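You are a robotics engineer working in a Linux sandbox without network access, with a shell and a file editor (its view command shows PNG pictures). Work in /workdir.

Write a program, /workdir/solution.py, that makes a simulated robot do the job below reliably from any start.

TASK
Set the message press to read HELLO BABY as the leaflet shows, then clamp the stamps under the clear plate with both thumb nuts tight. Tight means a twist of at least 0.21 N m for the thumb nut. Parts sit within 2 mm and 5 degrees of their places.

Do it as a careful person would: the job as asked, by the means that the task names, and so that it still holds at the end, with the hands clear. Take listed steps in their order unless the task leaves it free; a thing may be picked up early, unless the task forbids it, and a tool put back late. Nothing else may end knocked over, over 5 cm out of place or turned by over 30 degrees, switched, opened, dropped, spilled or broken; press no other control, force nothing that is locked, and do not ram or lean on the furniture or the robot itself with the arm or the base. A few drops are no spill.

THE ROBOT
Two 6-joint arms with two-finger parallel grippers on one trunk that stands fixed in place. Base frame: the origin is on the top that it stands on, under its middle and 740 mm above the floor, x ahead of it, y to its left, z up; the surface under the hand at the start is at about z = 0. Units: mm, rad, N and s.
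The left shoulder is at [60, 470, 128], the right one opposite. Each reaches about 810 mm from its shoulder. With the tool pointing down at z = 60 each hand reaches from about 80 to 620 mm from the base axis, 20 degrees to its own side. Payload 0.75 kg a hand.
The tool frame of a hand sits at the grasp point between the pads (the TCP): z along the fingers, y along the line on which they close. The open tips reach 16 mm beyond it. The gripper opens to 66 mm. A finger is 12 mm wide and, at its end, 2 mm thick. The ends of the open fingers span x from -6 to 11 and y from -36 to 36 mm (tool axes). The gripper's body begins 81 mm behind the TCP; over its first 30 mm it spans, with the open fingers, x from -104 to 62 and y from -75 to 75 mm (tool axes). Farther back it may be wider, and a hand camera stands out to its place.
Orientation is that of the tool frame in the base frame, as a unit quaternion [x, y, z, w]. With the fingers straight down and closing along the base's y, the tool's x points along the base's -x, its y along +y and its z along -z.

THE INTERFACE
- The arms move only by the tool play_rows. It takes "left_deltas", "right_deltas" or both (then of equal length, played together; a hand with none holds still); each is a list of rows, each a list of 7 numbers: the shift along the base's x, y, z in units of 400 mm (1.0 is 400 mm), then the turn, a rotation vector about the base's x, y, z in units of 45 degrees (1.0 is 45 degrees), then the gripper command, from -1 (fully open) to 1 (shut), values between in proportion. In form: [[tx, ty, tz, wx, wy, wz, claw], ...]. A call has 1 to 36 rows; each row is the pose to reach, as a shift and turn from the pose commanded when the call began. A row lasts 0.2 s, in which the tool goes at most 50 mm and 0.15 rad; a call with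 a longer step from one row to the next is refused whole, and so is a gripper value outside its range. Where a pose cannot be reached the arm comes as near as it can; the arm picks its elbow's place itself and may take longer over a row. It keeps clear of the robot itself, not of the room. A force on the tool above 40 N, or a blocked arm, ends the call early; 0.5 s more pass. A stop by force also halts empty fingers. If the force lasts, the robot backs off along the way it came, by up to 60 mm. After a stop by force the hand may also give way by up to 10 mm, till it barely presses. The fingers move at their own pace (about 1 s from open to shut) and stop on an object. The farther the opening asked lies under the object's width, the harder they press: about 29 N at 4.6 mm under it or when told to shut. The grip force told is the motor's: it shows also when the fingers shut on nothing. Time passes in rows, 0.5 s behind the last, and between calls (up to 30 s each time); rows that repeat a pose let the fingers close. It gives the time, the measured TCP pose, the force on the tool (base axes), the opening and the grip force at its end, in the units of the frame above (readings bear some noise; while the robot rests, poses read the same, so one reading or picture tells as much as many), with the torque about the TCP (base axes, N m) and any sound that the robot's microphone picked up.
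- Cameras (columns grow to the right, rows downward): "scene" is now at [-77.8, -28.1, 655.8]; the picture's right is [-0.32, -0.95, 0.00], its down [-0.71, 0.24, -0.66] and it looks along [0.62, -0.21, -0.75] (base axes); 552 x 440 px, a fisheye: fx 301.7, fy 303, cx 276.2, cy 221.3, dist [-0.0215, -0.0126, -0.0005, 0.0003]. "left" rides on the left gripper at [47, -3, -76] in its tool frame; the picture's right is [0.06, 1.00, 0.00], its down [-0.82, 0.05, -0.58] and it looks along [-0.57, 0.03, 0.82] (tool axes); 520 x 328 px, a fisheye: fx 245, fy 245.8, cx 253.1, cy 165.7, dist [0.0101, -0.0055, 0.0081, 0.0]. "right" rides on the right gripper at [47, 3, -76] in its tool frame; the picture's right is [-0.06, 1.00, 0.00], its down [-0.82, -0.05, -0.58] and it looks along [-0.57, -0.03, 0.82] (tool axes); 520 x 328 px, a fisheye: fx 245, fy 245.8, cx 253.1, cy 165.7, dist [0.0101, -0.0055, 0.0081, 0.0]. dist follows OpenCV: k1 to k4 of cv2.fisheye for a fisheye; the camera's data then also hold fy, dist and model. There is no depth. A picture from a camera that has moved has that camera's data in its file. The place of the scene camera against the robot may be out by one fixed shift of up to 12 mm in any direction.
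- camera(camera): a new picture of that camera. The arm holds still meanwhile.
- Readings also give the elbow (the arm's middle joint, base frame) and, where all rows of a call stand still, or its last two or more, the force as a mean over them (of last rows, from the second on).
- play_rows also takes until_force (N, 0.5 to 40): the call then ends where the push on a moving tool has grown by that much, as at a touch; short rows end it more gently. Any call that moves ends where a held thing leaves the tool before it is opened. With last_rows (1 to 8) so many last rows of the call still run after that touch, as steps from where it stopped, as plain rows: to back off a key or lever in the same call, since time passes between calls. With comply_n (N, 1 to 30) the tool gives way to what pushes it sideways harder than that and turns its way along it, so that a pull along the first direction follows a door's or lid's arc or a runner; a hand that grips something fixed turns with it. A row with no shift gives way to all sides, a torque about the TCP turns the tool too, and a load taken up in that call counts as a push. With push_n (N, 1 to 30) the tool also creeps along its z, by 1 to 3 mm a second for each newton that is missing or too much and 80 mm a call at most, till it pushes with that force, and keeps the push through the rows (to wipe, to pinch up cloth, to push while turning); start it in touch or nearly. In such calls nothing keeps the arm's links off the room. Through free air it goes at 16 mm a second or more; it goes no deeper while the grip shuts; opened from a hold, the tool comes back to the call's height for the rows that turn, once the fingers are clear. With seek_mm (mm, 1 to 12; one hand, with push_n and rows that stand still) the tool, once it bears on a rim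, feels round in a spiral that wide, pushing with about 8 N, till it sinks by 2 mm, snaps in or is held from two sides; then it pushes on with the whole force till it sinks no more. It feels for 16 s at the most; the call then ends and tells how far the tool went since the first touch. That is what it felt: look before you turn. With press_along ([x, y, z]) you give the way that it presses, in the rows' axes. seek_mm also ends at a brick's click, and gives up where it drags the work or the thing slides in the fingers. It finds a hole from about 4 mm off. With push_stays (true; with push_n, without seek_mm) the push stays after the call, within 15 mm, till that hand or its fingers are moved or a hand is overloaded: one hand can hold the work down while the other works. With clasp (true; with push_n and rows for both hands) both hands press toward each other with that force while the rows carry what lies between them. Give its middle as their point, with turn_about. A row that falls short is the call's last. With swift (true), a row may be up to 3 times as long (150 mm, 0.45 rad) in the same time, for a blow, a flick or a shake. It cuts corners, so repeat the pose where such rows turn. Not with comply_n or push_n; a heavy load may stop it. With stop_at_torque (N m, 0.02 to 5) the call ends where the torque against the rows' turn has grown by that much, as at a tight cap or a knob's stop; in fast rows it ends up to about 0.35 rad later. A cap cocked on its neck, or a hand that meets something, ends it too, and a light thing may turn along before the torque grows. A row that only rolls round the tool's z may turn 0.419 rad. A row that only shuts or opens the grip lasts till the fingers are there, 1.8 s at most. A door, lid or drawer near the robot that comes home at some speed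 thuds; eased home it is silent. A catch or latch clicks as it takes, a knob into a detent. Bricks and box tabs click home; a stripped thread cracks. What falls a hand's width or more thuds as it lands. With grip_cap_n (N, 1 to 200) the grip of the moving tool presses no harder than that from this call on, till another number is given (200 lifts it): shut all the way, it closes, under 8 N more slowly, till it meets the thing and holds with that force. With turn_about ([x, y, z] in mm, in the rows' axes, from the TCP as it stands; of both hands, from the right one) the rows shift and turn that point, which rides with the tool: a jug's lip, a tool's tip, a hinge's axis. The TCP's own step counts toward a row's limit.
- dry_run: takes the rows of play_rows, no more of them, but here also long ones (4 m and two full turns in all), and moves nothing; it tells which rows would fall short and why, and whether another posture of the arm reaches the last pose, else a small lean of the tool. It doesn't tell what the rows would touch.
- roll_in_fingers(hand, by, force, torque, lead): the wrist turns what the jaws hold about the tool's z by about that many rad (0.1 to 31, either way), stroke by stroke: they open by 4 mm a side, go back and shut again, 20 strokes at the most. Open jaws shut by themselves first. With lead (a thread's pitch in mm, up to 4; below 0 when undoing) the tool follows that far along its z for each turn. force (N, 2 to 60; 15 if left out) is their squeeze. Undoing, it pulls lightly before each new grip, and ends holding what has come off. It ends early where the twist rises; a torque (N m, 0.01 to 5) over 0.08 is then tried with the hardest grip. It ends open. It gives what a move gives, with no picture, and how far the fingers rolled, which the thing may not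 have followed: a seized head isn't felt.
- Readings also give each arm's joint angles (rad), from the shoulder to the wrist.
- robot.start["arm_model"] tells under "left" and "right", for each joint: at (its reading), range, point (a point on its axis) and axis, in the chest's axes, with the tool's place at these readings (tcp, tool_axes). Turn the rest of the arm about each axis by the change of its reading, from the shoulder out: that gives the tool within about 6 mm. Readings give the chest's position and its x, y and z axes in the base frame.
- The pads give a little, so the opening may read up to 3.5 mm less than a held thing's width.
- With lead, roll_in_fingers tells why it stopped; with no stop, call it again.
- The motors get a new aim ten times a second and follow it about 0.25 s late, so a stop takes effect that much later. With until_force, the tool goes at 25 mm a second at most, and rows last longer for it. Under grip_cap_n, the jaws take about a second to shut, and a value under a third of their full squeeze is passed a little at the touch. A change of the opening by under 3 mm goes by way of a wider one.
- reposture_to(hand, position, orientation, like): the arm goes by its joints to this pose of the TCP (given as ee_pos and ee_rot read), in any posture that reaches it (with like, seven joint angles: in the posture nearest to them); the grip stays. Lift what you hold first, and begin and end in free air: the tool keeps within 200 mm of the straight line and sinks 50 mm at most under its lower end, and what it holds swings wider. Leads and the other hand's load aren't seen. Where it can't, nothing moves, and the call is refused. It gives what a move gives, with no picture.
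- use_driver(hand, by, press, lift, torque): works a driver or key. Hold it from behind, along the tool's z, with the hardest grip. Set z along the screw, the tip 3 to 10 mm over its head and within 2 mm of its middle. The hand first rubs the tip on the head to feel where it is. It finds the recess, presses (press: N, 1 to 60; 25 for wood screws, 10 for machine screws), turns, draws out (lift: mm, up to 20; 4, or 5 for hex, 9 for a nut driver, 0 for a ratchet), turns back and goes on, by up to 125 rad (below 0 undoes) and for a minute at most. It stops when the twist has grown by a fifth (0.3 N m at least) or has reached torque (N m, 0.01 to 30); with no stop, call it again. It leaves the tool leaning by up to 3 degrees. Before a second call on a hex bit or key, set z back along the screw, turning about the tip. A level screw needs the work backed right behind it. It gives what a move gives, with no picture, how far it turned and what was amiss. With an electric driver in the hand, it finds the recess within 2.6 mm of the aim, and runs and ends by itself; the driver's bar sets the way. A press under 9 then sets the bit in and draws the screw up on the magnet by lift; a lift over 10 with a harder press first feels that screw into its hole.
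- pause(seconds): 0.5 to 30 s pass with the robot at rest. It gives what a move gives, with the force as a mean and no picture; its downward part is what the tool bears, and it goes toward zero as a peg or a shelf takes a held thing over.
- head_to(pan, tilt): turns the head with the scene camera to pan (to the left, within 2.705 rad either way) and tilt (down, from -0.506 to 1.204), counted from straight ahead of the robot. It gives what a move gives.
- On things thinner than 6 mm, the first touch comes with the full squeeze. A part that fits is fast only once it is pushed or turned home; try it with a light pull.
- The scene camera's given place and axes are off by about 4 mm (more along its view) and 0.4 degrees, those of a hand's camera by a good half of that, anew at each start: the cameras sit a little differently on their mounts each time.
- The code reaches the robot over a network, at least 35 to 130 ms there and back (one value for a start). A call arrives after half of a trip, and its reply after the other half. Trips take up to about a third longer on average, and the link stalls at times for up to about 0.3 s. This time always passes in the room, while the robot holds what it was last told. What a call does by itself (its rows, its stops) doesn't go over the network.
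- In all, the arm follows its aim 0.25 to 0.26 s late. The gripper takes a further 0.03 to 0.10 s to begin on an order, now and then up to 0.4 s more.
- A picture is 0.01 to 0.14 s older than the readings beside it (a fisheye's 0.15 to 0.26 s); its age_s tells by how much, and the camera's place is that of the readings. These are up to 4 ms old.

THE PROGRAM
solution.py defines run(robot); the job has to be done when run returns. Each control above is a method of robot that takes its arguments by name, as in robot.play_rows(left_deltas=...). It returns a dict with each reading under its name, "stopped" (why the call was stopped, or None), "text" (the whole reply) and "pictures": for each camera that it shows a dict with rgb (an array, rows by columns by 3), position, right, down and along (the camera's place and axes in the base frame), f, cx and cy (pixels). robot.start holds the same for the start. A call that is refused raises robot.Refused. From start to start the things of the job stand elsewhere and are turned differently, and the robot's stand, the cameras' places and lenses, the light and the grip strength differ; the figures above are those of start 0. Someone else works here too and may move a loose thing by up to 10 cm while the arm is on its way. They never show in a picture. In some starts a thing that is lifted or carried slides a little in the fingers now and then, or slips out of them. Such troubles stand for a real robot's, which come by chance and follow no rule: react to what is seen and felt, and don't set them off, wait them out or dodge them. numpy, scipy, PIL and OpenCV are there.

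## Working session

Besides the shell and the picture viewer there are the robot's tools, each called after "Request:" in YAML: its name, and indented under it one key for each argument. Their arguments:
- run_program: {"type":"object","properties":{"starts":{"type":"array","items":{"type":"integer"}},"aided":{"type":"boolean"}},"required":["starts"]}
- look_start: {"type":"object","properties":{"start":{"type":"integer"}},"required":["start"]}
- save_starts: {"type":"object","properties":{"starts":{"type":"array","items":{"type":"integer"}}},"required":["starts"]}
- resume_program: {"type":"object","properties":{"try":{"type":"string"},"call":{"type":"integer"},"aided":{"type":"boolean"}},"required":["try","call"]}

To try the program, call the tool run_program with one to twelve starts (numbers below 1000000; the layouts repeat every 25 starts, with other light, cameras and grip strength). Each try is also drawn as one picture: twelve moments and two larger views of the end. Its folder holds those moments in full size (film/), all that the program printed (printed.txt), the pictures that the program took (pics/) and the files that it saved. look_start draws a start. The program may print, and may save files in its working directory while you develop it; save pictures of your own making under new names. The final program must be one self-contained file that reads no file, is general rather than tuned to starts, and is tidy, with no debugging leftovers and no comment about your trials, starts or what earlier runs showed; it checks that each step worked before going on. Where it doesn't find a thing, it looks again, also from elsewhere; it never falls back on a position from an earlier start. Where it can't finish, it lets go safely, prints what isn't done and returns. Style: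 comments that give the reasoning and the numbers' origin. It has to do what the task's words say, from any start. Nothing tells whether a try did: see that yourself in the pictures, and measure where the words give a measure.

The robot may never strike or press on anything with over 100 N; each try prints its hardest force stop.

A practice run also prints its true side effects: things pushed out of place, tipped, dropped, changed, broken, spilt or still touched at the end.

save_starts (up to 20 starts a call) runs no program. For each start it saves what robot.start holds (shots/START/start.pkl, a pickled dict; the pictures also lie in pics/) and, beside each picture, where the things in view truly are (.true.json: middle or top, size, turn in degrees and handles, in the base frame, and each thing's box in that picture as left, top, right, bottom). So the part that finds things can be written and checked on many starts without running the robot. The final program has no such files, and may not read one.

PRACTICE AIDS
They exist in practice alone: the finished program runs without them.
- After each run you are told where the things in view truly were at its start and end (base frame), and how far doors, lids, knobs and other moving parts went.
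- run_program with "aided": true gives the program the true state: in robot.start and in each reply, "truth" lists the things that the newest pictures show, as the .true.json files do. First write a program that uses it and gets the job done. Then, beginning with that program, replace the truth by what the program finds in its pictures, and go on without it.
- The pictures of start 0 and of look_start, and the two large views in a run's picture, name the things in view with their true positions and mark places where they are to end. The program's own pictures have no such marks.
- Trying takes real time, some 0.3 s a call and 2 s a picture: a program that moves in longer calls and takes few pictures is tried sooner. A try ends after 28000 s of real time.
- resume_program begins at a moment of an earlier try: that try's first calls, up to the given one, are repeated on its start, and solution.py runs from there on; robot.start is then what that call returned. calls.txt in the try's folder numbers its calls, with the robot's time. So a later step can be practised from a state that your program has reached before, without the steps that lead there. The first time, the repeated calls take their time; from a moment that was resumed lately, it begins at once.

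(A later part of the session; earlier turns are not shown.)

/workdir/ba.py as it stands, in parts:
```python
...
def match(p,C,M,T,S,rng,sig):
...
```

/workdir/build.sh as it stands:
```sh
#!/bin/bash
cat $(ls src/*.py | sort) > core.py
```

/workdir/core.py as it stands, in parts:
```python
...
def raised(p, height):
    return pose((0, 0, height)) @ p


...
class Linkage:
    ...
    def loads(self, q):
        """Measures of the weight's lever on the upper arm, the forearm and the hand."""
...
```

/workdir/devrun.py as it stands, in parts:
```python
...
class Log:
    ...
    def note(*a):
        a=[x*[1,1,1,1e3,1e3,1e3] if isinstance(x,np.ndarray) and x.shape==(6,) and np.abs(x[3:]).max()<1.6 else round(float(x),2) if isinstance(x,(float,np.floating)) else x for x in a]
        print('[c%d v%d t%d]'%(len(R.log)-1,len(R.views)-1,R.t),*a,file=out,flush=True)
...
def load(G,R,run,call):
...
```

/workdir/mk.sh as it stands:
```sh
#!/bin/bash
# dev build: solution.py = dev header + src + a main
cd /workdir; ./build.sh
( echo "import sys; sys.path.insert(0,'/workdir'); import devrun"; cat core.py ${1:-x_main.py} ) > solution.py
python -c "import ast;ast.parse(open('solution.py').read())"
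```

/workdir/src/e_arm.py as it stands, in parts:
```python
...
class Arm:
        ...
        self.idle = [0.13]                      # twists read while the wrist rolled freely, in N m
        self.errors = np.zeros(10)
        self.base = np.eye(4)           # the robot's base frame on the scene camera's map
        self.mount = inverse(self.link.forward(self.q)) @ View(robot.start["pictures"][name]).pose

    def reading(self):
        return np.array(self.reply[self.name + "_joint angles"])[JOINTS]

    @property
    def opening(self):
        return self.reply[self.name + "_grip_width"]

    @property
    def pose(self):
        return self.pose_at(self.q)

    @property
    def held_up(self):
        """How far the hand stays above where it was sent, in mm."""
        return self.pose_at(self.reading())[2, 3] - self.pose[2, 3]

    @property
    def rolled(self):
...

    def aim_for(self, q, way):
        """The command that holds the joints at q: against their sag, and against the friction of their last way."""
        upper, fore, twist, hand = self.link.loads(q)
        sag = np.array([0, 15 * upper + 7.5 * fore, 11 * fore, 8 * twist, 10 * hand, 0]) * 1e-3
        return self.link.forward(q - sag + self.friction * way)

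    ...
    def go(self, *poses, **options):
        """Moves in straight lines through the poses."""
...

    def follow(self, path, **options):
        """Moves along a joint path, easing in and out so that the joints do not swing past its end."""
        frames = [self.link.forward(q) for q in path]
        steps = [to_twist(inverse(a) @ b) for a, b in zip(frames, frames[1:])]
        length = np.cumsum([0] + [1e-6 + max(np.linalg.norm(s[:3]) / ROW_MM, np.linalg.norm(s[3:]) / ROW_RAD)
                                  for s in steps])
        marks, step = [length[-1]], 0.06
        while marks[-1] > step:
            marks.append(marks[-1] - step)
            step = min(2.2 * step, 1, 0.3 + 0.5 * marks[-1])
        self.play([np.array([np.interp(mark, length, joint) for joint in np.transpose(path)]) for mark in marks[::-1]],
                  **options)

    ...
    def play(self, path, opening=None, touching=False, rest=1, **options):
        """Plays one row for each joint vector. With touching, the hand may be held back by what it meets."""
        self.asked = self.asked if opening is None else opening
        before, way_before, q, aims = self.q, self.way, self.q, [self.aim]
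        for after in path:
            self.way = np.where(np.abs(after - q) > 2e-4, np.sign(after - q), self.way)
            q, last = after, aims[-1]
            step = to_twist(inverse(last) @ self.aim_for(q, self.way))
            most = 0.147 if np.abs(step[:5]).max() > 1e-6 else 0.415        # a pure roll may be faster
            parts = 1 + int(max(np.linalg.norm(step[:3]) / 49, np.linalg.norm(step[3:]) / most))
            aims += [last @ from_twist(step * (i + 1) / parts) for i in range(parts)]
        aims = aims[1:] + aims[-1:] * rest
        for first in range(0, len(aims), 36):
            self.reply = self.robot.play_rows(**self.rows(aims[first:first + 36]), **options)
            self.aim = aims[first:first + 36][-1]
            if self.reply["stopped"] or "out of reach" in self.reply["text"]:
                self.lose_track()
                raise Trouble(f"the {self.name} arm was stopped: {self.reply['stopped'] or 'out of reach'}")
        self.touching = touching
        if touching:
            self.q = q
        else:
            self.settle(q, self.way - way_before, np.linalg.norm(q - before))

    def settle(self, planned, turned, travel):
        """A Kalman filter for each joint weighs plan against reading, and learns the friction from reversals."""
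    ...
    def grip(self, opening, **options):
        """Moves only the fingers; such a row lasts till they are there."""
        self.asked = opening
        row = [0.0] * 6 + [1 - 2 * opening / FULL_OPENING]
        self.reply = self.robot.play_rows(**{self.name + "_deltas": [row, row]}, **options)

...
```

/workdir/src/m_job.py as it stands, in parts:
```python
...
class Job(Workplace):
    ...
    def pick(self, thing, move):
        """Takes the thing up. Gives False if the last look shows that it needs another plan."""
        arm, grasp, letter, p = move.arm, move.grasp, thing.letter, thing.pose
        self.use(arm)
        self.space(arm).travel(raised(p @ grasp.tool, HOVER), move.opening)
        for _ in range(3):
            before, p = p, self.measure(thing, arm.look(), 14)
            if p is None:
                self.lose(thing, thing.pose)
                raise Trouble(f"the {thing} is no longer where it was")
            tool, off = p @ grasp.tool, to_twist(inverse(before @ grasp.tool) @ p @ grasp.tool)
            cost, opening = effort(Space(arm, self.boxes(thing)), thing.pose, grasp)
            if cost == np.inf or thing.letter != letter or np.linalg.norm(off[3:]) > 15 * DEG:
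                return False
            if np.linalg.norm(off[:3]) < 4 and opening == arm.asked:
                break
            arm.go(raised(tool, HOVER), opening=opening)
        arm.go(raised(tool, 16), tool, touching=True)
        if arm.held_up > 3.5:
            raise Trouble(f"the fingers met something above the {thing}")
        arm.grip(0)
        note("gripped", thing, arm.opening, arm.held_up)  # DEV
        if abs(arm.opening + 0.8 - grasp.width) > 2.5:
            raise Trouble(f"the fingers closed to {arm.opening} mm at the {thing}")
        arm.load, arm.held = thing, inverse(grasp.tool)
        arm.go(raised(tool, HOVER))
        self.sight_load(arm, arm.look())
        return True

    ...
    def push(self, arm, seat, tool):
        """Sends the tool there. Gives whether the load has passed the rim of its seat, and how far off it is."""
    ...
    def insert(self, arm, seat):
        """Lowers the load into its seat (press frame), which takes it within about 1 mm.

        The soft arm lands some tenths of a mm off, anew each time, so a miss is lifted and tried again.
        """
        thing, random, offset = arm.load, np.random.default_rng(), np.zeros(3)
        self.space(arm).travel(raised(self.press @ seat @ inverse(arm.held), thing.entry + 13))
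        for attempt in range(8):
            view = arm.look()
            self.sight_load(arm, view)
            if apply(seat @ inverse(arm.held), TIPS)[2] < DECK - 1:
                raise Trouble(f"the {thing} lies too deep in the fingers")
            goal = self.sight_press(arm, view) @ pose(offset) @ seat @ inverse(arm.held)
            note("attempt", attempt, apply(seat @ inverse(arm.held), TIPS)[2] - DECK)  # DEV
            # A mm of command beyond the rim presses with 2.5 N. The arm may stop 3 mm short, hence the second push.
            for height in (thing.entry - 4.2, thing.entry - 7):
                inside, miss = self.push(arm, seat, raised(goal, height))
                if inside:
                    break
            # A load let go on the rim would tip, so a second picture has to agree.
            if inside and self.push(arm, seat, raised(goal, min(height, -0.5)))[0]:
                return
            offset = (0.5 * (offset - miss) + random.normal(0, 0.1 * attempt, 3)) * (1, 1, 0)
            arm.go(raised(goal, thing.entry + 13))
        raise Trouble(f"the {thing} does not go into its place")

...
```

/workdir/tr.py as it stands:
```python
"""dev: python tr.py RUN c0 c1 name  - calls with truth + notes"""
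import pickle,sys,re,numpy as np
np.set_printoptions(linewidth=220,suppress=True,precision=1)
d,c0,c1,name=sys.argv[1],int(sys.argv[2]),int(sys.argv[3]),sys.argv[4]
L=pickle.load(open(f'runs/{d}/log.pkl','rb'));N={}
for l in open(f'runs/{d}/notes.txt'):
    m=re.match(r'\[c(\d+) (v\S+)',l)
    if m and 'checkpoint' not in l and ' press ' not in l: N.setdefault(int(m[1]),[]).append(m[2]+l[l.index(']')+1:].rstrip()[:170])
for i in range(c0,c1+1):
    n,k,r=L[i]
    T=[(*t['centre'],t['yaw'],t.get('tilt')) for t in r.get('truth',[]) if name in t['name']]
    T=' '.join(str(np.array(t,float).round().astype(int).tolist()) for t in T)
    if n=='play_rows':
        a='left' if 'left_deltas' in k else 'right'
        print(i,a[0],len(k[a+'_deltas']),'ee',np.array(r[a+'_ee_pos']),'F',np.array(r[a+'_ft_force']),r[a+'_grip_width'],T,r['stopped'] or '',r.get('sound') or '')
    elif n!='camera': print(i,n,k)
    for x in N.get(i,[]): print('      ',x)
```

```bash
cd /workdir; cp -r src src_ctx8; python - <<'EOF'
import re
def sub(f,a,b):
    s=open(f).read(); assert s.count(a)==1,(f,a,s.count(a)); open(f,'w').write(s.replace(a,b))
f='src/e_arm.py'
sub(f,'''    @property
    def rolled(self):''','''    @property
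    def bears(self):
        """Whether the hand presses on something: on a free way down, the joints' friction reads as 4.5 N at most."""
        return self.reply[self.name + "_ft_force"][2] > 6

    @property
    def rolled(self):''')
sub(f,'''    def aim_for(self, q, way):
''','''    def lead(self, q, way):
        """How much of each joint's friction its aim has to make up for; the shoulder's grows with its load."""
        return way * (1, 0.6 + 0.75 * abs(self.link.loads(q)[0]), 1, 1, 1, 1)

    def aim_for(self, q, way):
''')
sub(f,'q - sag + self.friction * way)','q - sag + self.friction * self.lead(q, way))')
sub(f,'self.settle(q, self.way - way_before, np.linalg.norm(q - before))','self.settle(q, self.lead(q, self.way) - self.lead(before, way_before), np.linalg.norm(q - before))')
sub(f,'''    def follow(self, path, **options):''','''    def lower(self, p):
        """Comes down to p. Gives how far above it the hand stays, in mm.

        At its full length the arm lands up to 8 mm off, so it aims high and makes up the rest by its readings.
        """
        self.go(raised(p, 16), raised(p, 4), touching=True)
        for step in range(5):
            gap = (self.pose - p)[2, 3] + self.held_up
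            note("  lower", gap, self.held_up, self.reply[self.name + "_ft_force"][2])  # DEV
            if gap < 1.2 or self.bears or step == 4:
                return gap
            self.go(raised(self.pose, -min(gap, 6)), touching=True)

    def follow(self, path, **options):''')
f='src/m_job.py'
sub(f,'''        arm.go(raised(tool, 16), tool, touching=True)
        if arm.held_up > 3.5:
''','''        if arm.lower(tool) > 3.5:
''')
sub(f,'''        arm.go(raised(tool, 16), tool, touching=True)
        arm.grip(0)
        note("regrip"''','''        arm.lower(tool)
        arm.grip(0)
        note("regrip"''')
sub(f,'''            # A mm of command beyond the rim presses with 2.5 N. The arm may stop 3 mm short, hence the second push.
            for height in (thing.entry - 4.2, thing.entry - 7):
                inside, miss = self.push(arm, seat, raised(goal, height))
                if inside:
                    break
''','''            # A mm of command beyond the rim presses with 2.5 N. The arm may stop short, hence the further pushes.
            height = thing.entry - 4.2
            for count in range(4):
                inside, miss = self.push(arm, seat, raised(goal, height))
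                if inside or count and arm.bears:
                    break
                height -= 2.8 + np.clip(miss[2] - thing.entry, 0, 3)
''')
EOF
grep -n "held_up" src/*.py; sed -n '/def insert/,/def seated/p' src/m_job.py
```

```text
src/e_arm.py:42:    def held_up(self):
src/e_arm.py:126:            gap = (self.pose - p)[2, 3] + self.held_up
src/e_arm.py:127:            note("  lower", gap, self.held_up, self.reply[self.name + "_ft_force"][2])  # DEV
src/m_job.py:60:        note("gripped", thing, arm.opening, arm.held_up)  # DEV
src/m_job.py:81:            note("  down", depth, arm.held_up)  # DEV
src/m_job.py:82:            if arm.held_up > 2.5:
src/m_job.py:84:        arm.go(raised(arm.pose, max(arm.held_up - 1.5, 0)), touching=True)
src/m_job.py:94:        note("insert", to_twist(inverse(seat) @ there), arm.held_up)  # DEV
src/m_job.py:253:        note("regrip", there[:3, 3], tilt_of(there) / DEG, yaw_of(there) / DEG % 45, arm.opening, arm.rolled, arm.held_up)  # DEV
    def insert(self, arm, seat):
        """Lowers the load into its seat (press frame), which takes it within about 1 mm.

        The soft arm lands some tenths of a mm off, anew each time, so a miss is lifted and tried again.
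        """
        thing, random, offset = arm.load, np.random.default_rng(), np.zeros(3)
        self.space(arm).travel(raised(self.press @ seat @ inverse(arm.held), thing.entry + 13))
        for attempt in range(8):
            view = arm.look()
            self.sight_load(arm, view)
            if apply(seat @ inverse(arm.held), TIPS)[2] < DECK - 1:
                raise Trouble(f"the {thing} lies too deep in the fingers")
            goal = self.sight_press(arm, view) @ pose(offset) @ seat @ inverse(arm.held)
            note("attempt", attempt, apply(seat @ inverse(arm.held), TIPS)[2] - DECK)  # DEV
            # A mm of command beyond the rim presses with 2.5 N. The arm may stop short, hence the further pushes.
            height = thing.entry - 4.2
            for count in range(4):
                inside, miss = self.push(arm, seat, raised(goal, height))
                if inside or count and arm.bears:
                    break
                height -= 2.8 + np.clip(miss[2] - thing.entry, 0, 3)
            # A load let go on the rim would tip, so a second picture has to agree.
            if inside and self.push(arm, seat, raised(goal, min(height, -0.5)))[0]:
                return
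            offset = (0.5 * (offset - miss) + random.normal(0, 0.1 * attempt, 3)) * (1, 1, 0)
            arm.go(raised(goal, thing.entry + 13))
        raise Trouble(f"the {thing} does not go into its place")

    def seated(self, thing, view):
```

```bash
cd /workdir; ./mk.sh
```

```text
(no output)
```

Request:
run_program:
  starts: [60,66,67,70,71,72,74,61,58,59]
  aided: true

```text
start 60: the program ran to its end; ended at 965 s after 581 calls; force stops 0; side effects: none; picture: runs/018_start60/film.png
truly, at the start (base frame, mm): letter b stamp middle [117.0, 183.0, 11.0], turned -124.0 degrees; letter o stamp middle [122.0, -84.0, 11.0], turned 154.0 degrees; letter y stamp middle [284.0, 257.0, 11.0], turned -166.0 degrees; letter l stamp middle [181.0, 13.0, 11.0], turned -55.0 degrees; letter a stamp middle [345.0, -188.0, 11.0], turned -126.0 degrees; letter e stamp middle [346.0, -383.0, 11.0], turned 31.0 degrees; letter l stamp middle [422.0, -259.0, 11.0], turned 43.0 degrees; letter h stamp middle [340.0, -307.0, 11.0], turned 72.0 degrees; letter b stamp middle [424.0, -471.0, 11.0], turned -145.0 degrees; clamp plate middle [409.0, 35.0, 18.0], turned -108.0 degrees; thumb nut middle [477.0, -360.0, 8.0], turned 68.0 degrees; thumb nut middle [114.0, -285.0, 8.0], turned -78.0 degrees; letter r stamp middle [262.0, -317.0, 15.0], turned -90.0 degrees; press frame middle [245.0, -130.0, 28.0], turned -90.0 degrees; letter f stamp middle [208.0, 57.0, 15.0], turned -90.0 degrees; letter v stamp middle [208.0, -365.0, 15.0], turned -90.0 degrees
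truly, at the end (base frame, mm): letter b stamp middle [223.0, -92.0, 22.0], turned -90.0 degrees; letter o stamp middle [267.0, -181.0, 22.0], turned -90.0 degrees; letter y stamp middle [223.0, -169.0, 22.0], turned -90.0 degrees; letter l stamp middle [267.0, -156.0, 22.0], turned -90.0 degrees; letter a stamp middle [223.0, -117.0, 22.0], turned -90.0 degrees; letter e stamp middle [267.0, -105.0, 22.0], turned -90.0 degrees; letter l stamp middle [267.0, -130.0, 22.0], turned -91.0 degrees; letter h stamp middle [267.0, -79.0, 22.0], turned 90.0 degrees; letter b stamp middle [223.0, -143.0, 22.0], turned -90.0 degrees; clamp plate middle [244.0, -130.0, 51.0], turned 90.0 degrees; thumb nut middle [244.0, -214.0, 46.0], turned 144.0 degrees; thumb nut middle [245.0, -46.0, 46.0], turned 140.0 degrees; letter v stamp middle [208.0, -365.0, 15.0], turned -90.0 degrees; letter r stamp middle [262.0, -317.0, 15.0], turned -90.0 degrees; press frame middle [245.0, -130.0, 28.0], turned -90.0 degrees
the stamp B is no longer where it was
the nut at y = 84 withstands 0.38 N m
the nut at y = -84 withstands 0.45 N m
the nut at y = -84 withstands 0.42 N m
the nut at y = 84 withstands 0.41 N m
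DONE

start 66: the program ran to its end; ended at 1046 s after 516 calls; force stops 0; side effects: none; picture: runs/018_start66/film.png
truly, at the start (base frame, mm): letter b stamp middle [30.0, 149.0, 11.0], turned -79.0 degrees; letter o stamp middle [-37.0, 373.0, 11.0], turned -78.0 degrees; letter y stamp middle [260.0, 442.0, 11.0], turned -65.0 degrees; letter l stamp middle [338.0, 144.0, 11.0], turned 74.0 degrees; letter a stamp middle [55.0, 213.0, 11.0], turned 166.0 degrees; letter e stamp middle [80.0, -100.0, 11.0], turned -21.0 degrees; letter l stamp middle [353.0, -106.0, 11.0], turned -82.0 degrees; letter h stamp middle [96.0, 0.0, 11.0], turned 120.0 degrees; letter b stamp middle [333.0, -233.0, 11.0], turned -129.0 degrees; clamp plate middle [310.0, 303.0, 18.0], turned -75.0 degrees; thumb nut middle [425.0, -175.0, 8.0], turned -86.0 degrees; thumb nut middle [284.0, -111.0, 8.0], turned 133.0 degrees; letter f stamp middle [158.0, 257.0, 15.0], turned -90.0 degrees; leaflet middle [510.0, 78.0, 133.0], turned -96.0 degrees; press frame middle [195.0, 70.0, 28.0], turned -90.0 degrees; letter v stamp middle [158.0, -165.0, 15.0], turned -90.0 degrees
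truly, at the end (base frame, mm): letter b stamp middle [173.0, 108.0, 22.0], turned -90.0 degrees; letter o stamp middle [216.0, 19.0, 22.0], turned -90.0 degrees; letter y stamp middle [172.0, 32.0, 22.0], turned -90.0 degrees; letter l stamp middle [217.0, 70.0, 22.0], turned -90.0 degrees; letter a stamp middle [172.0, 83.0, 22.0], turned -90.0 degrees; letter e stamp middle [216.0, 96.0, 22.0], turned -90.0 degrees; letter l stamp middle [216.0, 44.0, 22.0], turned -90.0 degrees; letter h stamp middle [217.0, 121.0, 22.0], turned 90.0 degrees; letter b stamp middle [173.0, 57.0, 22.0], turned -90.0 degrees; clamp plate middle [195.0, 69.0, 51.0], turned -90.0 degrees; thumb nut middle [194.0, -14.0, 46.0], turned 48.0 degrees; thumb nut middle [195.0, 154.0, 46.0], turned -172.0 degrees; letter f stamp middle [158.0, 257.0, 15.0], turned -90.0 degrees; letter v stamp middle [158.0, -165.0, 15.0], turned -90.0 degrees; letter r stamp middle [212.0, -117.0, 15.0], turned -90.0 degrees
the left arm was stopped: out of reach
the left arm was stopped: out of reach
the nut at y = 84 withstands 0.42 N m
the nut at y = -84 withstands 0.41 N m
the nut at y = -84 withstands 0.41 N m
the nut at y = 84 withstands 0.39 N m
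DONE

start 67: the program ran to its end; ended at 942 s after 524 calls; force stops 0; side effects: none; picture: runs/018_start67/film.png
truly, at the start (base frame, mm): letter b stamp middle [419.0, 132.0, 11.0], turned 147.0 degrees; letter o stamp middle [218.0, 155.0, 12.0], turned 142.0 degrees; letter y stamp middle [75.0, 98.0, 11.0], turned 113.0 degrees; letter l stamp middle [162.0, 253.0, 11.0], turned -56.0 degrees; letter a stamp middle [383.0, -19.0, 11.0], turned 54.0 degrees; letter e stamp middle [431.0, 22.0, 11.0], turned -30.0 degrees; letter l stamp middle [367.0, -139.0, 11.0], turned -164.0 degrees; letter h stamp middle [75.0, -295.0, 11.0], turned 129.0 degrees; letter b stamp middle [56.0, -169.0, 11.0], turned -118.0 degrees; clamp plate middle [367.0, 294.0, 18.0], turned -90.0 degrees; thumb nut middle [309.0, -158.0, 8.0], turned 59.0 degrees; thumb nut middle [423.0, -290.0, 8.0], turned -161.0 degrees; press frame middle [245.0, 20.0, 28.0], turned -90.0 degrees; letter r stamp middle [262.0, -167.0, 15.0], turned -90.0 degrees; letter f stamp middle [208.0, 207.0, 15.0], turned -90.0 degrees; leaflet middle [568.0, -3.0, 133.0], turned -89.0 degrees
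truly, at the end (base frame, mm): letter b stamp middle [222.0, 58.0, 22.0], turned -90.0 degrees; letter o stamp middle [266.0, -31.0, 22.0], turned -90.0 degrees; letter y stamp middle [222.0, -18.0, 22.0], turned -90.0 degrees; letter l stamp middle [266.0, -6.0, 22.0], turned -90.0 degrees; letter a stamp middle [223.0, 33.0, 22.0], turned -90.0 degrees; letter e stamp middle [266.0, 46.0, 22.0], turned -90.0 degrees; letter l stamp middle [266.0, 20.0, 22.0], turned -90.0 degrees; letter h stamp middle [266.0, 71.0, 22.0], turned -90.0 degrees; letter b stamp middle [222.0, 7.0, 22.0], turned -90.0 degrees; clamp plate middle [244.0, 20.0, 51.0], turned -90.0 degrees; thumb nut middle [244.0, 104.0, 46.0], turned 55.0 degrees; thumb nut middle [244.0, -64.0, 46.0], turned -131.0 degrees; letter v stamp middle [208.0, -215.0, 15.0], turned -90.0 degrees; letter f stamp middle [208.0, 207.0, 15.0], turned -90.0 degrees; letter r stamp middle [262.0, -167.0, 15.0], turned -90.0 degrees
the left arm does not reach [268. -28.  58.]
the nut at y = 84 withstands 0.40 N m
the nut at y = -84 withstands 0.40 N m
the nut at y = -84 withstands 0.45 N m
the nut at y = 84 withstands 0.39 N m
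DONE

start 70: the program ran to its end; ended at 895 s after 505 calls; force stops 0; side effects: none; picture: runs/018_start70/film.png
truly, at the start (base frame, mm): letter b stamp middle [434.0, 36.0, 11.0], turned 148.0 degrees; letter o stamp middle [94.0, 110.0, 11.0], turned -143.0 degrees; letter y stamp middle [285.0, 320.0, 11.0], turned 53.0 degrees; letter l stamp middle [370.0, 132.0, 11.0], turned -58.0 degrees; letter a stamp middle [479.0, 89.0, 11.0], turned -15.0 degrees; letter e stamp middle [142.0, -117.0, 11.0], turned 136.0 degrees; letter l stamp middle [388.0, -202.0, 11.0], turned 31.0 degrees; letter h stamp middle [198.0, -361.0, 11.0], turned -13.0 degrees; letter b stamp middle [486.0, -36.0, 11.0], turned -159.0 degrees; clamp plate middle [545.0, 241.0, 18.0], turned 177.0 degrees; thumb nut middle [179.0, -20.0, 8.0], turned 107.0 degrees; thumb nut middle [394.0, -266.0, 8.0], turned -132.0 degrees; press frame middle [295.0, -30.0, 28.0], turned -90.0 degrees; letter r stamp middle [312.0, -217.0, 15.0], turned -90.0 degrees; letter f stamp middle [258.0, 157.0, 15.0], turned -90.0 degrees; letter v stamp middle [258.0, -265.0, 15.0], turned -90.0 degrees
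truly, at the end (base frame, mm): letter b stamp middle [273.0, 8.0, 22.0], turned -90.0 degrees; letter o stamp middle [316.0, -82.0, 22.0], turned 90.0 degrees; letter y stamp middle [273.0, -69.0, 22.0], turned -90.0 degrees; letter l stamp middle [317.0, -56.0, 22.0], turned -90.0 degrees; letter a stamp middle [273.0, -17.0, 22.0], turned -90.0 degrees; letter e stamp middle [317.0, -5.0, 22.0], turned -90.0 degrees; letter l stamp middle [317.0, -30.0, 22.0], turned -90.0 degrees; letter h stamp middle [317.0, 21.0, 22.0], turned 90.0 degrees; letter b stamp middle [272.0, -43.0, 22.0], turned -90.0 degrees; clamp plate middle [295.0, -31.0, 51.0], turned -90.0 degrees; thumb nut middle [295.0, 54.0, 46.0], turned 2.0 degrees; thumb nut middle [294.0, -114.0, 46.0], turned -40.0 degrees; letter v stamp middle [258.0, -265.0, 15.0], turned -90.0 degrees; letter r stamp middle [312.0, -217.0, 15.0], turned -90.0 degrees; letter f stamp middle [258.0, 157.0, 15.0], turned -90.0 degrees
the stamp O lies too deep in the fingers
the nut at y = 84 withstands 0.52 N m
the nut is no longer where it was
the nut at y = -84 withstands 0.45 N m
the nut at y = -84 withstands 0.49 N m
the nut at y = 84 withstands 0.47 N m
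DONE

start 71: the program ran to its end; ended at 830 s after 461 calls; force stops 0; side effects: none; picture: runs/018_start71/film.png
truly, at the start (base frame, mm): letter b stamp middle [398.0, 127.0, 11.0], turned -8.0 degrees; letter o stamp middle [346.0, 107.0, 11.0], turned 144.0 degrees; letter y stamp middle [348.0, 509.0, 11.0], turned -64.0 degrees; letter l stamp middle [370.0, 183.0, 11.0], turned -159.0 degrees; letter a stamp middle [435.0, 392.0, 11.0], turned -100.0 degrees; letter e stamp middle [326.0, -75.0, 11.0], turned 144.0 degrees; letter l stamp middle [213.0, -279.0, 11.0], turned 118.0 degrees; letter h stamp middle [362.0, 32.0, 11.0], turned -72.0 degrees; letter b stamp middle [453.0, -77.0, 11.0], turned -110.0 degrees; clamp plate middle [364.0, 365.0, 18.0], turned -90.0 degrees; thumb nut middle [363.0, -158.0, 8.0], turned 81.0 degrees; thumb nut middle [114.0, -20.0, 8.0], turned 90.0 degrees; letter r stamp middle [262.0, -67.0, 15.0], turned -90.0 degrees; letter v stamp middle [208.0, -115.0, 15.0], turned -90.0 degrees; press frame middle [245.0, 120.0, 28.0], turned -90.0 degrees; leaflet middle [585.0, 64.0, 133.0], turned -90.0 degrees
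truly, at the end (base frame, mm): letter b stamp middle [223.0, 159.0, 22.0], turned -90.0 degrees; letter o stamp middle [267.0, 69.0, 22.0], turned 90.0 degrees; letter y stamp middle [223.0, 82.0, 22.0], turned -90.0 degrees; letter l stamp middle [267.0, 120.0, 22.0], turned -90.0 degrees; letter a stamp middle [223.0, 133.0, 22.0], turned -90.0 degrees; letter e stamp middle [267.0, 146.0, 22.0], turned -90.0 degrees; letter l stamp middle [267.0, 94.0, 22.0], turned -90.0 degrees; letter h stamp middle [267.0, 172.0, 22.0], turned -90.0 degrees; letter b stamp middle [223.0, 108.0, 22.0], turned -90.0 degrees; clamp plate middle [245.0, 120.0, 51.0], turned -90.0 degrees; thumb nut middle [245.0, 36.0, 46.0], turned 94.0 degrees; thumb nut middle [246.0, 204.0, 46.0], turned -46.0 degrees; letter f stamp middle [208.0, 307.0, 15.0], turned -90.0 degrees; press frame middle [245.0, 120.0, 28.0], turned -90.0 degrees; letter v stamp middle [208.0, -115.0, 15.0], turned -90.0 degrees
the nut at y = 84 withstands 0.40 N m
the nut at y = -84 withstands 0.45 N m
the nut at y = -84 withstands 0.44 N m
the nut at y = 84 withstands 0.47 N m
DONE

start 72: the program ran to its end; ended at 895 s after 521 calls; force stops 0; side effects: none; picture: runs/018_start72/film.png
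truly, at the start (base frame, mm): letter b stamp middle [161.0, 11.0, 11.0], turned -39.0 degrees; letter o stamp middle [248.0, 333.0, 11.0], turned 180.0 degrees; letter y stamp middle [90.0, 254.0, 11.0], turned -89.0 degrees; letter l stamp middle [150.0, 126.0, 11.0], turned -81.0 degrees; letter a stamp middle [468.0, 9.0, 11.0], turned 79.0 degrees; letter e stamp middle [474.0, -98.0, 11.0], turned -19.0 degrees; letter l stamp middle [157.0, -266.0, 11.0], turned -95.0 degrees; letter h stamp middle [400.0, -259.0, 11.0], turned -99.0 degrees; letter b stamp middle [55.0, -89.0, 11.0], turned 95.0 degrees; clamp plate middle [462.0, 255.0, 18.0], turned 176.0 degrees; thumb nut middle [126.0, -130.0, 8.0], turned -66.0 degrees; thumb nut middle [416.0, -74.0, 8.0], turned -151.0 degrees; letter f stamp middle [258.0, 157.0, 15.0], turned -90.0 degrees; letter r stamp middle [312.0, -217.0, 15.0], turned -90.0 degrees; press frame middle [295.0, -30.0, 28.0], turned -90.0 degrees; letter v stamp middle [258.0, -265.0, 15.0], turned -90.0 degrees
truly, at the end (base frame, mm): letter b stamp middle [273.0, 9.0, 22.0], turned -90.0 degrees; letter o stamp middle [316.0, -82.0, 22.0], turned -90.0 degrees; letter y stamp middle [273.0, -68.0, 22.0], turned -90.0 degrees; letter l stamp middle [317.0, -56.0, 22.0], turned -90.0 degrees; letter a stamp middle [273.0, -17.0, 22.0], turned -90.0 degrees; letter e stamp middle [317.0, -5.0, 22.0], turned -90.0 degrees; letter l stamp middle [317.0, -30.0, 22.0], turned -90.0 degrees; letter h stamp middle [317.0, 21.0, 22.0], turned -90.0 degrees; letter b stamp middle [273.0, -43.0, 22.0], turned -90.0 degrees; clamp plate middle [295.0, -30.0, 51.0], turned 90.0 degrees; thumb nut middle [296.0, 54.0, 46.0], turned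 -41.0 degrees; thumb nut middle [294.0, -114.0, 46.0], turned 93.0 degrees; letter v stamp middle [258.0, -265.0, 15.0], turned -90.0 degrees; letter r stamp middle [312.0, -217.0, 15.0], turned -90.0 degrees; letter f stamp middle [258.0, 157.0, 15.0], turned -90.0 degrees
the stamp A lies too deep in the fingers
the nut at y = 84 withstands 0.47 N m
the nut at y = -84 withstands 0.45 N m
the nut at y = -84 withstands 0.43 N m
the nut at y = 84 withstands 0.40 N m
DONE

start 74: the program ran to its end; ended at 941 s after 504 calls; force stops 0; side effects: none; picture: runs/018_start74/film.png
truly, at the start (base frame, mm): letter b stamp middle [406.0, -20.0, 11.0], turned 70.0 degrees; letter o stamp middle [128.0, 140.0, 11.0], turned 165.0 degrees; letter y stamp middle [177.0, 177.0, 11.0], turned 96.0 degrees; letter l stamp middle [568.0, 284.0, 11.0], turned -179.0 degrees; letter a stamp middle [76.0, 294.0, 11.0], turned 109.0 degrees; letter e stamp middle [467.0, -134.0, 11.0], turned 60.0 degrees; letter l stamp middle [201.0, -254.0, 11.0], turned 147.0 degrees; letter h stamp middle [445.0, 40.0, 11.0], turned -87.0 degrees; letter b stamp middle [79.0, -62.0, 11.0], turned 137.0 degrees; clamp plate middle [419.0, 245.0, 18.0], turned -78.0 degrees; thumb nut middle [261.0, -343.0, 8.0], turned -72.0 degrees; thumb nut middle [450.0, -256.0, 8.0], turned -153.0 degrees; letter r stamp middle [312.0, -117.0, 15.0], turned -90.0 degrees; letter f stamp middle [258.0, 257.0, 15.0], turned -90.0 degrees; letter v stamp middle [258.0, -165.0, 15.0], turned -90.0 degrees; press frame middle [295.0, 70.0, 28.0], turned -90.0 degrees
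truly, at the end (base frame, mm): letter b stamp middle [273.0, 57.0, 22.0], turned -90.0 degrees; letter o stamp middle [316.0, 19.0, 22.0], turned 90.0 degrees; letter y stamp middle [272.0, 31.0, 22.0], turned -90.0 degrees; letter l stamp middle [317.0, 70.0, 22.0], turned -90.0 degrees; letter a stamp middle [273.0, 83.0, 22.0], turned -90.0 degrees; letter e stamp middle [317.0, 95.0, 22.0], turned -90.0 degrees; letter l stamp middle [317.0, 44.0, 22.0], turned -90.0 degrees; letter h stamp middle [317.0, 121.0, 22.0], turned 90.0 degrees; letter b stamp middle [273.0, 109.0, 22.0], turned -90.0 degrees; clamp plate middle [295.0, 70.0, 51.0], turned -90.0 degrees; thumb nut middle [295.0, 154.0, 46.0], turned -126.0 degrees; thumb nut middle [294.0, -14.0, 46.0], turned 141.0 degrees; letter f stamp middle [258.0, 257.0, 15.0], turned -90.0 degrees; letter v stamp middle [258.0, -165.0, 15.0], turned -90.0 degrees; letter r stamp middle [312.0, -117.0, 15.0], turned -90.0 degrees
the nut at y = 84 withstands 0.41 N m
the nut at y = -84 withstands 0.41 N m
the nut at y = -84 withstands 0.42 N m
the nut at y = 84 withstands 0.46 N m
DONE

start 61: the program ran to its end; ended at 1040 s after 561 calls; force stops 0; side effects: none; picture: runs/018_start61/film.png
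truly, at the start (base frame, mm): letter b stamp middle [331.0, 77.0, 11.0], turned -16.0 degrees; letter o stamp middle [417.0, 150.0, 11.0], turned 101.0 degrees; letter y stamp middle [185.0, 383.0, 11.0], turned 21.0 degrees; letter l stamp middle [202.0, 163.0, 11.0], turned 49.0 degrees; letter a stamp middle [308.0, -31.0, 11.0], turned -52.0 degrees; letter e stamp middle [331.0, -143.0, 11.0], turned -119.0 degrees; letter l stamp middle [154.0, -366.0, 11.0], turned -130.0 degrees; letter h stamp middle [285.0, -292.0, 11.0], turned -27.0 degrees; letter b stamp middle [6.0, -271.0, 11.0], turned -156.0 degrees; clamp plate middle [393.0, 357.0, 18.0], turned -28.0 degrees; thumb nut middle [395.0, -278.0, 8.0], turned -69.0 degrees; thumb nut middle [396.0, -218.0, 8.0], turned -38.0 degrees; letter r stamp middle [212.0, -167.0, 15.0], turned -90.0 degrees; leaflet middle [550.0, -79.0, 133.0], turned -90.0 degrees; press frame middle [195.0, 20.0, 28.0], turned -90.0 degrees; letter v stamp middle [158.0, -215.0, 15.0], turned -90.0 degrees
truly, at the end (base frame, mm): letter b stamp middle [173.0, 59.0, 22.0], turned -90.0 degrees; letter o stamp middle [216.0, -31.0, 22.0], turned 90.0 degrees; letter y stamp middle [173.0, -18.0, 22.0], turned -90.0 degrees; letter l stamp middle [217.0, 20.0, 22.0], turned -91.0 degrees; letter a stamp middle [173.0, 33.0, 22.0], turned -90.0 degrees; letter e stamp middle [217.0, 46.0, 22.0], turned -90.0 degrees; letter l stamp middle [217.0, -5.0, 22.0], turned -91.0 degrees; letter h stamp middle [217.0, 71.0, 22.0], turned -90.0 degrees; letter b stamp middle [173.0, 7.0, 22.0], turned -90.0 degrees; clamp plate middle [195.0, 20.0, 51.0], turned -90.0 degrees; thumb nut middle [194.0, -64.0, 46.0], turned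 7.0 degrees; thumb nut middle [196.0, 104.0, 46.0], turned -135.0 degrees; letter v stamp middle [158.0, -215.0, 15.0], turned -90.0 degrees; letter f stamp middle [158.0, 207.0, 15.0], turned -90.0 degrees; letter r stamp middle [212.0, -167.0, 15.0], turned -90.0 degrees
the right arm does not reach [217.  25.  60.]
the right arm was stopped: out of reach
the right arm was stopped: out of reach
the left arm was stopped: out of reach
the nut at y = 84 withstands 0.42 N m
the nut at y = -84 withstands 0.44 N m
the nut at y = -84 withstands 0.39 N m
the nut at y = 84 withstands 0.44 N m
DONE

start 58: the program ran to its end; ended at 973 s after 580 calls; force stops 0; side effects: none; picture: runs/018_start58/film.png
truly, at the start (base frame, mm): letter b stamp middle [376.0, 34.0, 11.0], turned -67.0 degrees; letter o stamp middle [15.0, 157.0, 11.0], turned 27.0 degrees; letter y stamp middle [342.0, 2.0, 11.0], turned 140.0 degrees; letter l stamp middle [54.0, 84.0, 11.0], turned -152.0 degrees; letter a stamp middle [133.0, 143.0, 11.0], turned -67.0 degrees; letter e stamp middle [136.0, -274.0, 11.0], turned -125.0 degrees; letter l stamp middle [41.0, -220.0, 11.0], turned 59.0 degrees; letter h stamp middle [137.0, -337.0, 11.0], turned -93.0 degrees; letter b stamp middle [342.0, -235.0, 11.0], turned -78.0 degrees; clamp plate middle [396.0, 185.0, 18.0], turned -90.0 degrees; thumb nut middle [393.0, -407.0, 8.0], turned -101.0 degrees; thumb nut middle [273.0, -428.0, 8.0], turned 151.0 degrees; letter r stamp middle [262.0, -267.0, 15.0], turned -90.0 degrees; letter f stamp middle [208.0, 107.0, 15.0], turned -90.0 degrees; leaflet middle [568.0, -149.0, 133.0], turned -96.0 degrees; press frame middle [245.0, -80.0, 28.0], turned -90.0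 degrees
truly, at the end (base frame, mm): letter b stamp middle [223.0, -93.0, 22.0], turned -90.0 degrees; letter o stamp middle [266.0, -131.0, 22.0], turned -90.0 degrees; letter y stamp middle [222.0, -118.0, 22.0], turned -90.0 degrees; letter l stamp middle [267.0, -106.0, 22.0], turned -90.0 degrees; letter a stamp middle [223.0, -67.0, 22.0], turned -90.0 degrees; letter e stamp middle [267.0, -54.0, 22.0], turned -90.0 degrees; letter l stamp middle [267.0, -80.0, 22.0], turned -90.0 degrees; letter h stamp middle [267.0, -29.0, 22.0], turned -90.0 degrees; letter b stamp middle [223.0, -41.0, 22.0], turned -90.0 degrees; clamp plate middle [246.0, -79.0, 51.0], turned 90.0 degrees; thumb nut middle [246.0, 4.0, 46.0], turned -39.0 degrees; thumb nut middle [244.0, -164.0, 46.0], turned 94.0 degrees; letter v stamp middle [208.0, -315.0, 15.0], turned -90.0 degrees; letter r stamp middle [262.0, -267.0, 15.0], turned -90.0 degrees; letter f stamp middle [208.0, 107.0, 15.0], turned -90.0 degrees; leaflet middle [568.0, -149.0, 133.0], turned -96.0 degrees
the stamp is no longer where it was
the nut at y = 84 withstands 0.39 N m
the nut at y = -84 withstands 0.41 N m
the nut at y = -84 withstands 0.37 N m
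the nut at y = 84 withstands 0.43 N m
DONE

start 59: the program ran to its end; ended at 970 s after 536 calls; force stops 0; side effects: none; picture: runs/018_start59/film.png
truly, at the start (base frame, mm): letter b stamp middle [24.0, 211.0, 11.0], turned -158.0 degrees; letter o stamp middle [126.0, 341.0, 11.0], turned 73.0 degrees; letter y stamp middle [342.0, 72.0, 11.0], turned 22.0 degrees; letter l stamp middle [376.0, -44.0, 11.0], turned 104.0 degrees; letter a stamp middle [327.0, -3.0, 11.0], turned 59.0 degrees; letter e stamp middle [420.0, 70.0, 11.0], turned 134.0 degrees; letter l stamp middle [410.0, -132.0, 11.0], turned 116.0 degrees; letter h stamp middle [386.0, -309.0, 11.0], turned 99.0 degrees; letter b stamp middle [346.0, -118.0, 11.0], turned 127.0 degrees; clamp plate middle [368.0, 312.0, 18.0], turned -58.0 degrees; thumb nut middle [485.0, -241.0, 8.0], turned 135.0 degrees; thumb nut middle [357.0, -208.0, 8.0], turned -90.0 degrees; press frame middle [245.0, -30.0, 28.0], turned -90.0 degrees; letter r stamp middle [262.0, -217.0, 15.0], turned -90.0 degrees; leaflet middle [588.0, 26.0, 133.0], turned -95.0 degrees; letter v stamp middle [208.0, -265.0, 15.0], turned -90.0 degrees
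truly, at the end (base frame, mm): letter b stamp middle [223.0, 8.0, 22.0], turned -90.0 degrees; letter o stamp middle [267.0, -82.0, 22.0], turned -90.0 degrees; letter y stamp middle [222.0, -69.0, 22.0], turned -90.0 degrees; letter l stamp middle [267.0, -56.0, 22.0], turned -90.0 degrees; letter a stamp middle [223.0, -17.0, 22.0], turned -90.0 degrees; letter e stamp middle [267.0, -5.0, 22.0], turned -90.0 degrees; letter l stamp middle [267.0, -31.0, 22.0], turned -90.0 degrees; letter h stamp middle [267.0, 21.0, 22.0], turned 90.0 degrees; letter b stamp middle [223.0, -43.0, 22.0], turned -90.0 degrees; clamp plate middle [245.0, -31.0, 51.0], turned -91.0 degrees; thumb nut middle [244.0, -114.0, 46.0], turned 48.0 degrees; thumb nut middle [246.0, 54.0, 46.0], turned -177.0 degrees; letter v stamp middle [208.0, -265.0, 15.0], turned -90.0 degrees; letter r stamp middle [262.0, -217.0, 15.0], turned -90.0 degrees; letter f stamp middle [208.0, 157.0, 15.0], turned -90.0 degrees
the nut at y = 84 withstands 0.45 N m
the nut at y = -84 withstands 0.50 N m
the nut at y = -84 withstands 0.39 N m
the nut at y = 84 withstands 0.42 N m
DONE
```

```bash
cd /workdir; grep TROUBLE runs/018*/notes.txt | cut -c1-150; python - <<'EOF'
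import glob,re,numpy as np
for b in ('017','018'):
    A=[];last=None;G=[];n=[]
    for d in sorted(glob.glob(f'runs/{b}*')):
        k=0
        for l in open(d+'/notes.txt'):
            m=re.match(r'\[c(\d+) \S+ \S+\] +(\S+)(.*)',l)
            if m[2]=='MOVE': cur=m[3].split()[0]
            if m[2]=='lower': last=[float(x) for x in m[3].split()];k+=1
            if m[2] in('gripped','regrip') and last: G.append(last+[k]);k=0
            if m[2]=='attempt' and cur=='stamp': A.append([float(x) for x in m[3].split()])
    A=np.array(A);print(b,'attempts',np.bincount(A[:,0].astype(int)),'tip over deck',np.percentile(A[A[:,0]==0,1],[0,2,10,50,90,98,100]).round(1))
    if G: G=np.array(G);print(np.percentile(G,[0,2,10,50,90,98,100],axis=0).round(1))
EOF
```

```text
runs/018_start58/notes.txt:[c263 v93 t413] TROUBLE the stamp is no longer where it was
runs/018_start60/notes.txt:[c198 v66 t326] TROUBLE the stamp B is no longer where it was
runs/018_start61/notes.txt:[c112 v42 t197] TROUBLE the right arm does not reach [217.  25.  60.]
runs/018_start61/notes.txt:[c128 v45 t221] TROUBLE the right arm was stopped: out of reach
runs/018_start61/notes.txt:[c157 v53 t279] TROUBLE the right arm was stopped: out of reach
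runs/018_start61/notes.txt:[c267 v90 t433] TROUBLE the left arm was stopped: out of reach
runs/018_start66/notes.txt:[c143 v51 t272] TROUBLE the left arm was stopped: out of reach
runs/018_start66/notes.txt:[c148 v51 t286] TROUBLE the left arm was stopped: out of reach
runs/018_start67/notes.txt:[c153 v55 t262] TROUBLE the left arm does not reach [268. -28.  58.]
runs/018_start70/notes.txt:[c156 v57 t273] TROUBLE the stamp O lies too deep in the fingers
runs/018_start70/notes.txt:[c393 v121 t675] TROUBLE the nut is no longer where it was
runs/018_start72/notes.txt:[c214 v81 t337] TROUBLE the stamp A lies too deep in the fingers
017 attempts [109  18   6   3   2   1   1   1] tip over deck [-0.8  0.8  2.   3.1  4.6  5.8  7.6]
018 attempts [91 21  5  1] tip over deck [-0.4 -0.   1.3  3.   4.6  5.5  6.4]
[[ -6.9 -10.9   1.1   1. ]
 [ -2.1  -3.8   1.3   1. ]
 [ -1.1  -1.8   2.    2. ]
 [ -0.1  -0.4   2.8   2. ]
 [  0.8   0.9   3.5   2. ]
 [  1.1   2.3   3.8   3. ]
 [  1.2   4.8   6.9   3. ]]
```

```bash
cd /workdir; python tr.py 018_start70 140 158 "letter o" | cut -c1-200; echo; python tr.py 018_start72 196 215 "letter a" | cut -c1-200
```

```text
       v52   load 0.52 0.49 [ 0.04  0.26  0.31 -2.14 -2.07 -0.79] 24.8
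       v52 insert [  0.33   0.65   0.81   4.78 -15.43  -2.08] 2.03
141 l 2 ee [312.3 -61.1  46. ] F [ 0.6 -0.8  5.4] 24.8 [94, 110, 11, -143, 0]  
       v53   load 0.51 0.5 [ 0.02  0.14  0.14 -0.92 -1.11 -0.21] 24.8
       v53 insert [  0.35   0.78   0.95   3.34 -16.18  -2.4 ] 2.03
143 l 2 ee [311.5 -59.9  43.9] F [-1.2  2.9  2. ] 33.6 [94, 110, 11, -143, 0]  
144 l 5 ee [312.4 -61.1  80.1] F [ 2.8 -5.2 -3.9] 33.6 [94, 110, 11, -143, 0]  
       v54 seated? stamp L L 0.96 0.66 [-0.15  0.19 -0.04  4.    1.52 -2.32]
       v54 MOVE stamp O [ 97.3  112.33   0.04] right 2.59 40.7 True [320.71 -76.68]
146 l 19 ee [299.3 466.2 230.4] F [ 0.6 -0.8 -3.5] 65.7 [94, 110, 11, -143, 0]  
147 r 20 ee [ 98.7 108.7  77.3] F [ -1.6 -14.9  -1.6] 40.8 [94, 110, 11, -143, 0]  
148 r 4 ee [ 95.5 110.1  60.9] F [-1.2 -2.1 -2.6] 40.8 [94, 110, 11, -143, 0]  
       v55   upright O O 0.98 0.9 0.37
       v55 measure stamp O [-0.52  1.38 -0.07 10.78  3.23 -0.46]
150 r 5 ee [ 97.4 110.   24.3] F [0.4 8.5 1.5] 40.8 [94, 110, 11, -143, 0]  
       v55   lower -6.87 -10.87 1.5
151 r 2 ee [ 97.4 109.3  24.5] F [-1.  -8.7 -0.7] 24.7 [95, 108, 11, -143, 0]  
       v55 gripped stamp O 24.7 -10.87
152 r 5 ee [ 98.1 112.9  53.4] F [-0.4 -5.  -0.1] 24.7 [96, 112, 40, -143, 1]  
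       v56   load 0.17 0.93 [  0.01   0.29   5.88 -26.59   4.73  -9.82] 24.7
154 r 13 ee [315.4 -80.5  87.8] F [ 4.3  6.9 -1.6] 24.7 [316, -83, 74, -90, 1]  
155 r 5 ee [316.2 -78.3  56.4] F [0.3 0.4 2. ] 24.7 [317, -81, 43, -89, 1]  
       v57   load 0.91 0.92 [ 0.09  0.07  0.11  9.16 -0.65  2.31] 24.7
       v57 TROUBLE the stamp O lies too deep in the fingers
157 r 2 ee [316.1 -78.4  56.1] F [0. 0. 3.] 24.7 [316, -81, 42, -89, 1]  
158 r 8 ee [415.1 -84.5  87.4] F [-7.5 -6.7 -1.4] 24.7 [415, -87, 74, -90, 1]  

196 r 5 ee [463.8   4.4  27.4] F [2.6 3.6 1.3] 40.8 [468, 9, 11, 79, 0]  
       v73   lower -5.09 -9.09 1.3
197 r 2 ee [463.9   4.3  27.3] F [-4.6 -4.9  2.4] 24.8 [466, 9, 11, 79, 0]  
       v73 gripped stamp A 24.8 -9.09
198 r 5 ee [465.1   5.1  54.2] F [-11.3 -11.8  -0.9] 24.8 [468, 10, 38, 79, 0]  
       v74   load 0.8 0.85 [  0.03  -1.19   3.32 -10.37   2.85  -9.06] 24.8
200 r 33 ee [269.   -8.8  88.3] F [ 1.3  2.4 -1.7] 24.8 [272, -21, 74, -90, 1]  
201 r 5 ee [269.1  -3.2  53.7] F [-1.5 -2.7  2.1] 24.8 [272, -15, 39, -90, 1]  
       v75   load 0.82 0.82 [ 0.05 -0.04  0.93  2.09  0.37  7.33] 24.8
       v75 attempt 0 -0.37
203 r 4 ee [269.8  -4.   42.3] F [1.7 7.8 9.5] 24.8 [273, -16, 28, -90, 1]  
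       v76   load 0.81 0.82 [ -0.62  -0.78   0.96 -20.44  22.7    2.  ] 24.8
       v76 insert [ -0.2    0.65   7.33 -18.72  27.38   6.98] 4.87
205 r 3 ee [269.9  -3.9  42.2] F [ 0.9  5.3 14. ] 24.8 [273, -16, 28, -90, 1]  
       v77   load 0.86 0.86 [ -0.49  -0.32   0.2  -12.21  22.44   1.73] 24.8
       v77 insert [ -0.6    0.52   7.41 -22.98  46.61   6.96] 9.61
207 r 5 ee [269.3  -5.7  56.3] F [-0.4  1.4 -4.9] 24.8 [272, -17, 42, -90, 1]  
       v78   load 0.75 0.81 [ 0.05  1.06 -0.86 31.48  3.03  3.96] 24.8
       v78 attempt 1 -0.62
209 r 4 ee [270.   -4.9  41.8] F [ 2.1  3.7 12.1] 24.8 [274, -17, 27, -91, 3]  
       v79   load 0.7 0.69 [  0.47   0.4   -0.44  15.03 -15.66   5.78] 24.8
       v79 insert [  1.57   0.75   5.9   11.95 -16.25   2.49] 5.52
211 r 3 ee [270.1  -4.9  41.8] F [ 0.9  2.  15.5] 24.8 [274, -17, 27, -91, 3]  
       v80   load 0.72 0.71 [ 0.12  0.06  0.01  3.95 -7.78 -0.79] 24.8
       v80 insert [  1.81   0.75   5.9   16.55 -23.6    1.82] 8.58
213 r 5 ee [269.9  -3.4  54.1] F [-0.1  1.2 -3.5] 24.8 [273, -15, 40, -91, 2]  
       v81   load 0.86 0.86 [ -0.87  -0.46   1.1  -10.37  28.39  -3.01] 24.8
       v81 TROUBLE the stamp A lies too deep in the fingers
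215 r 2 ee [270.   -3.2  54.6] F [ 0.   0.9 -3.9] 24.8 [273, -15, 40, -91, 2]  
```

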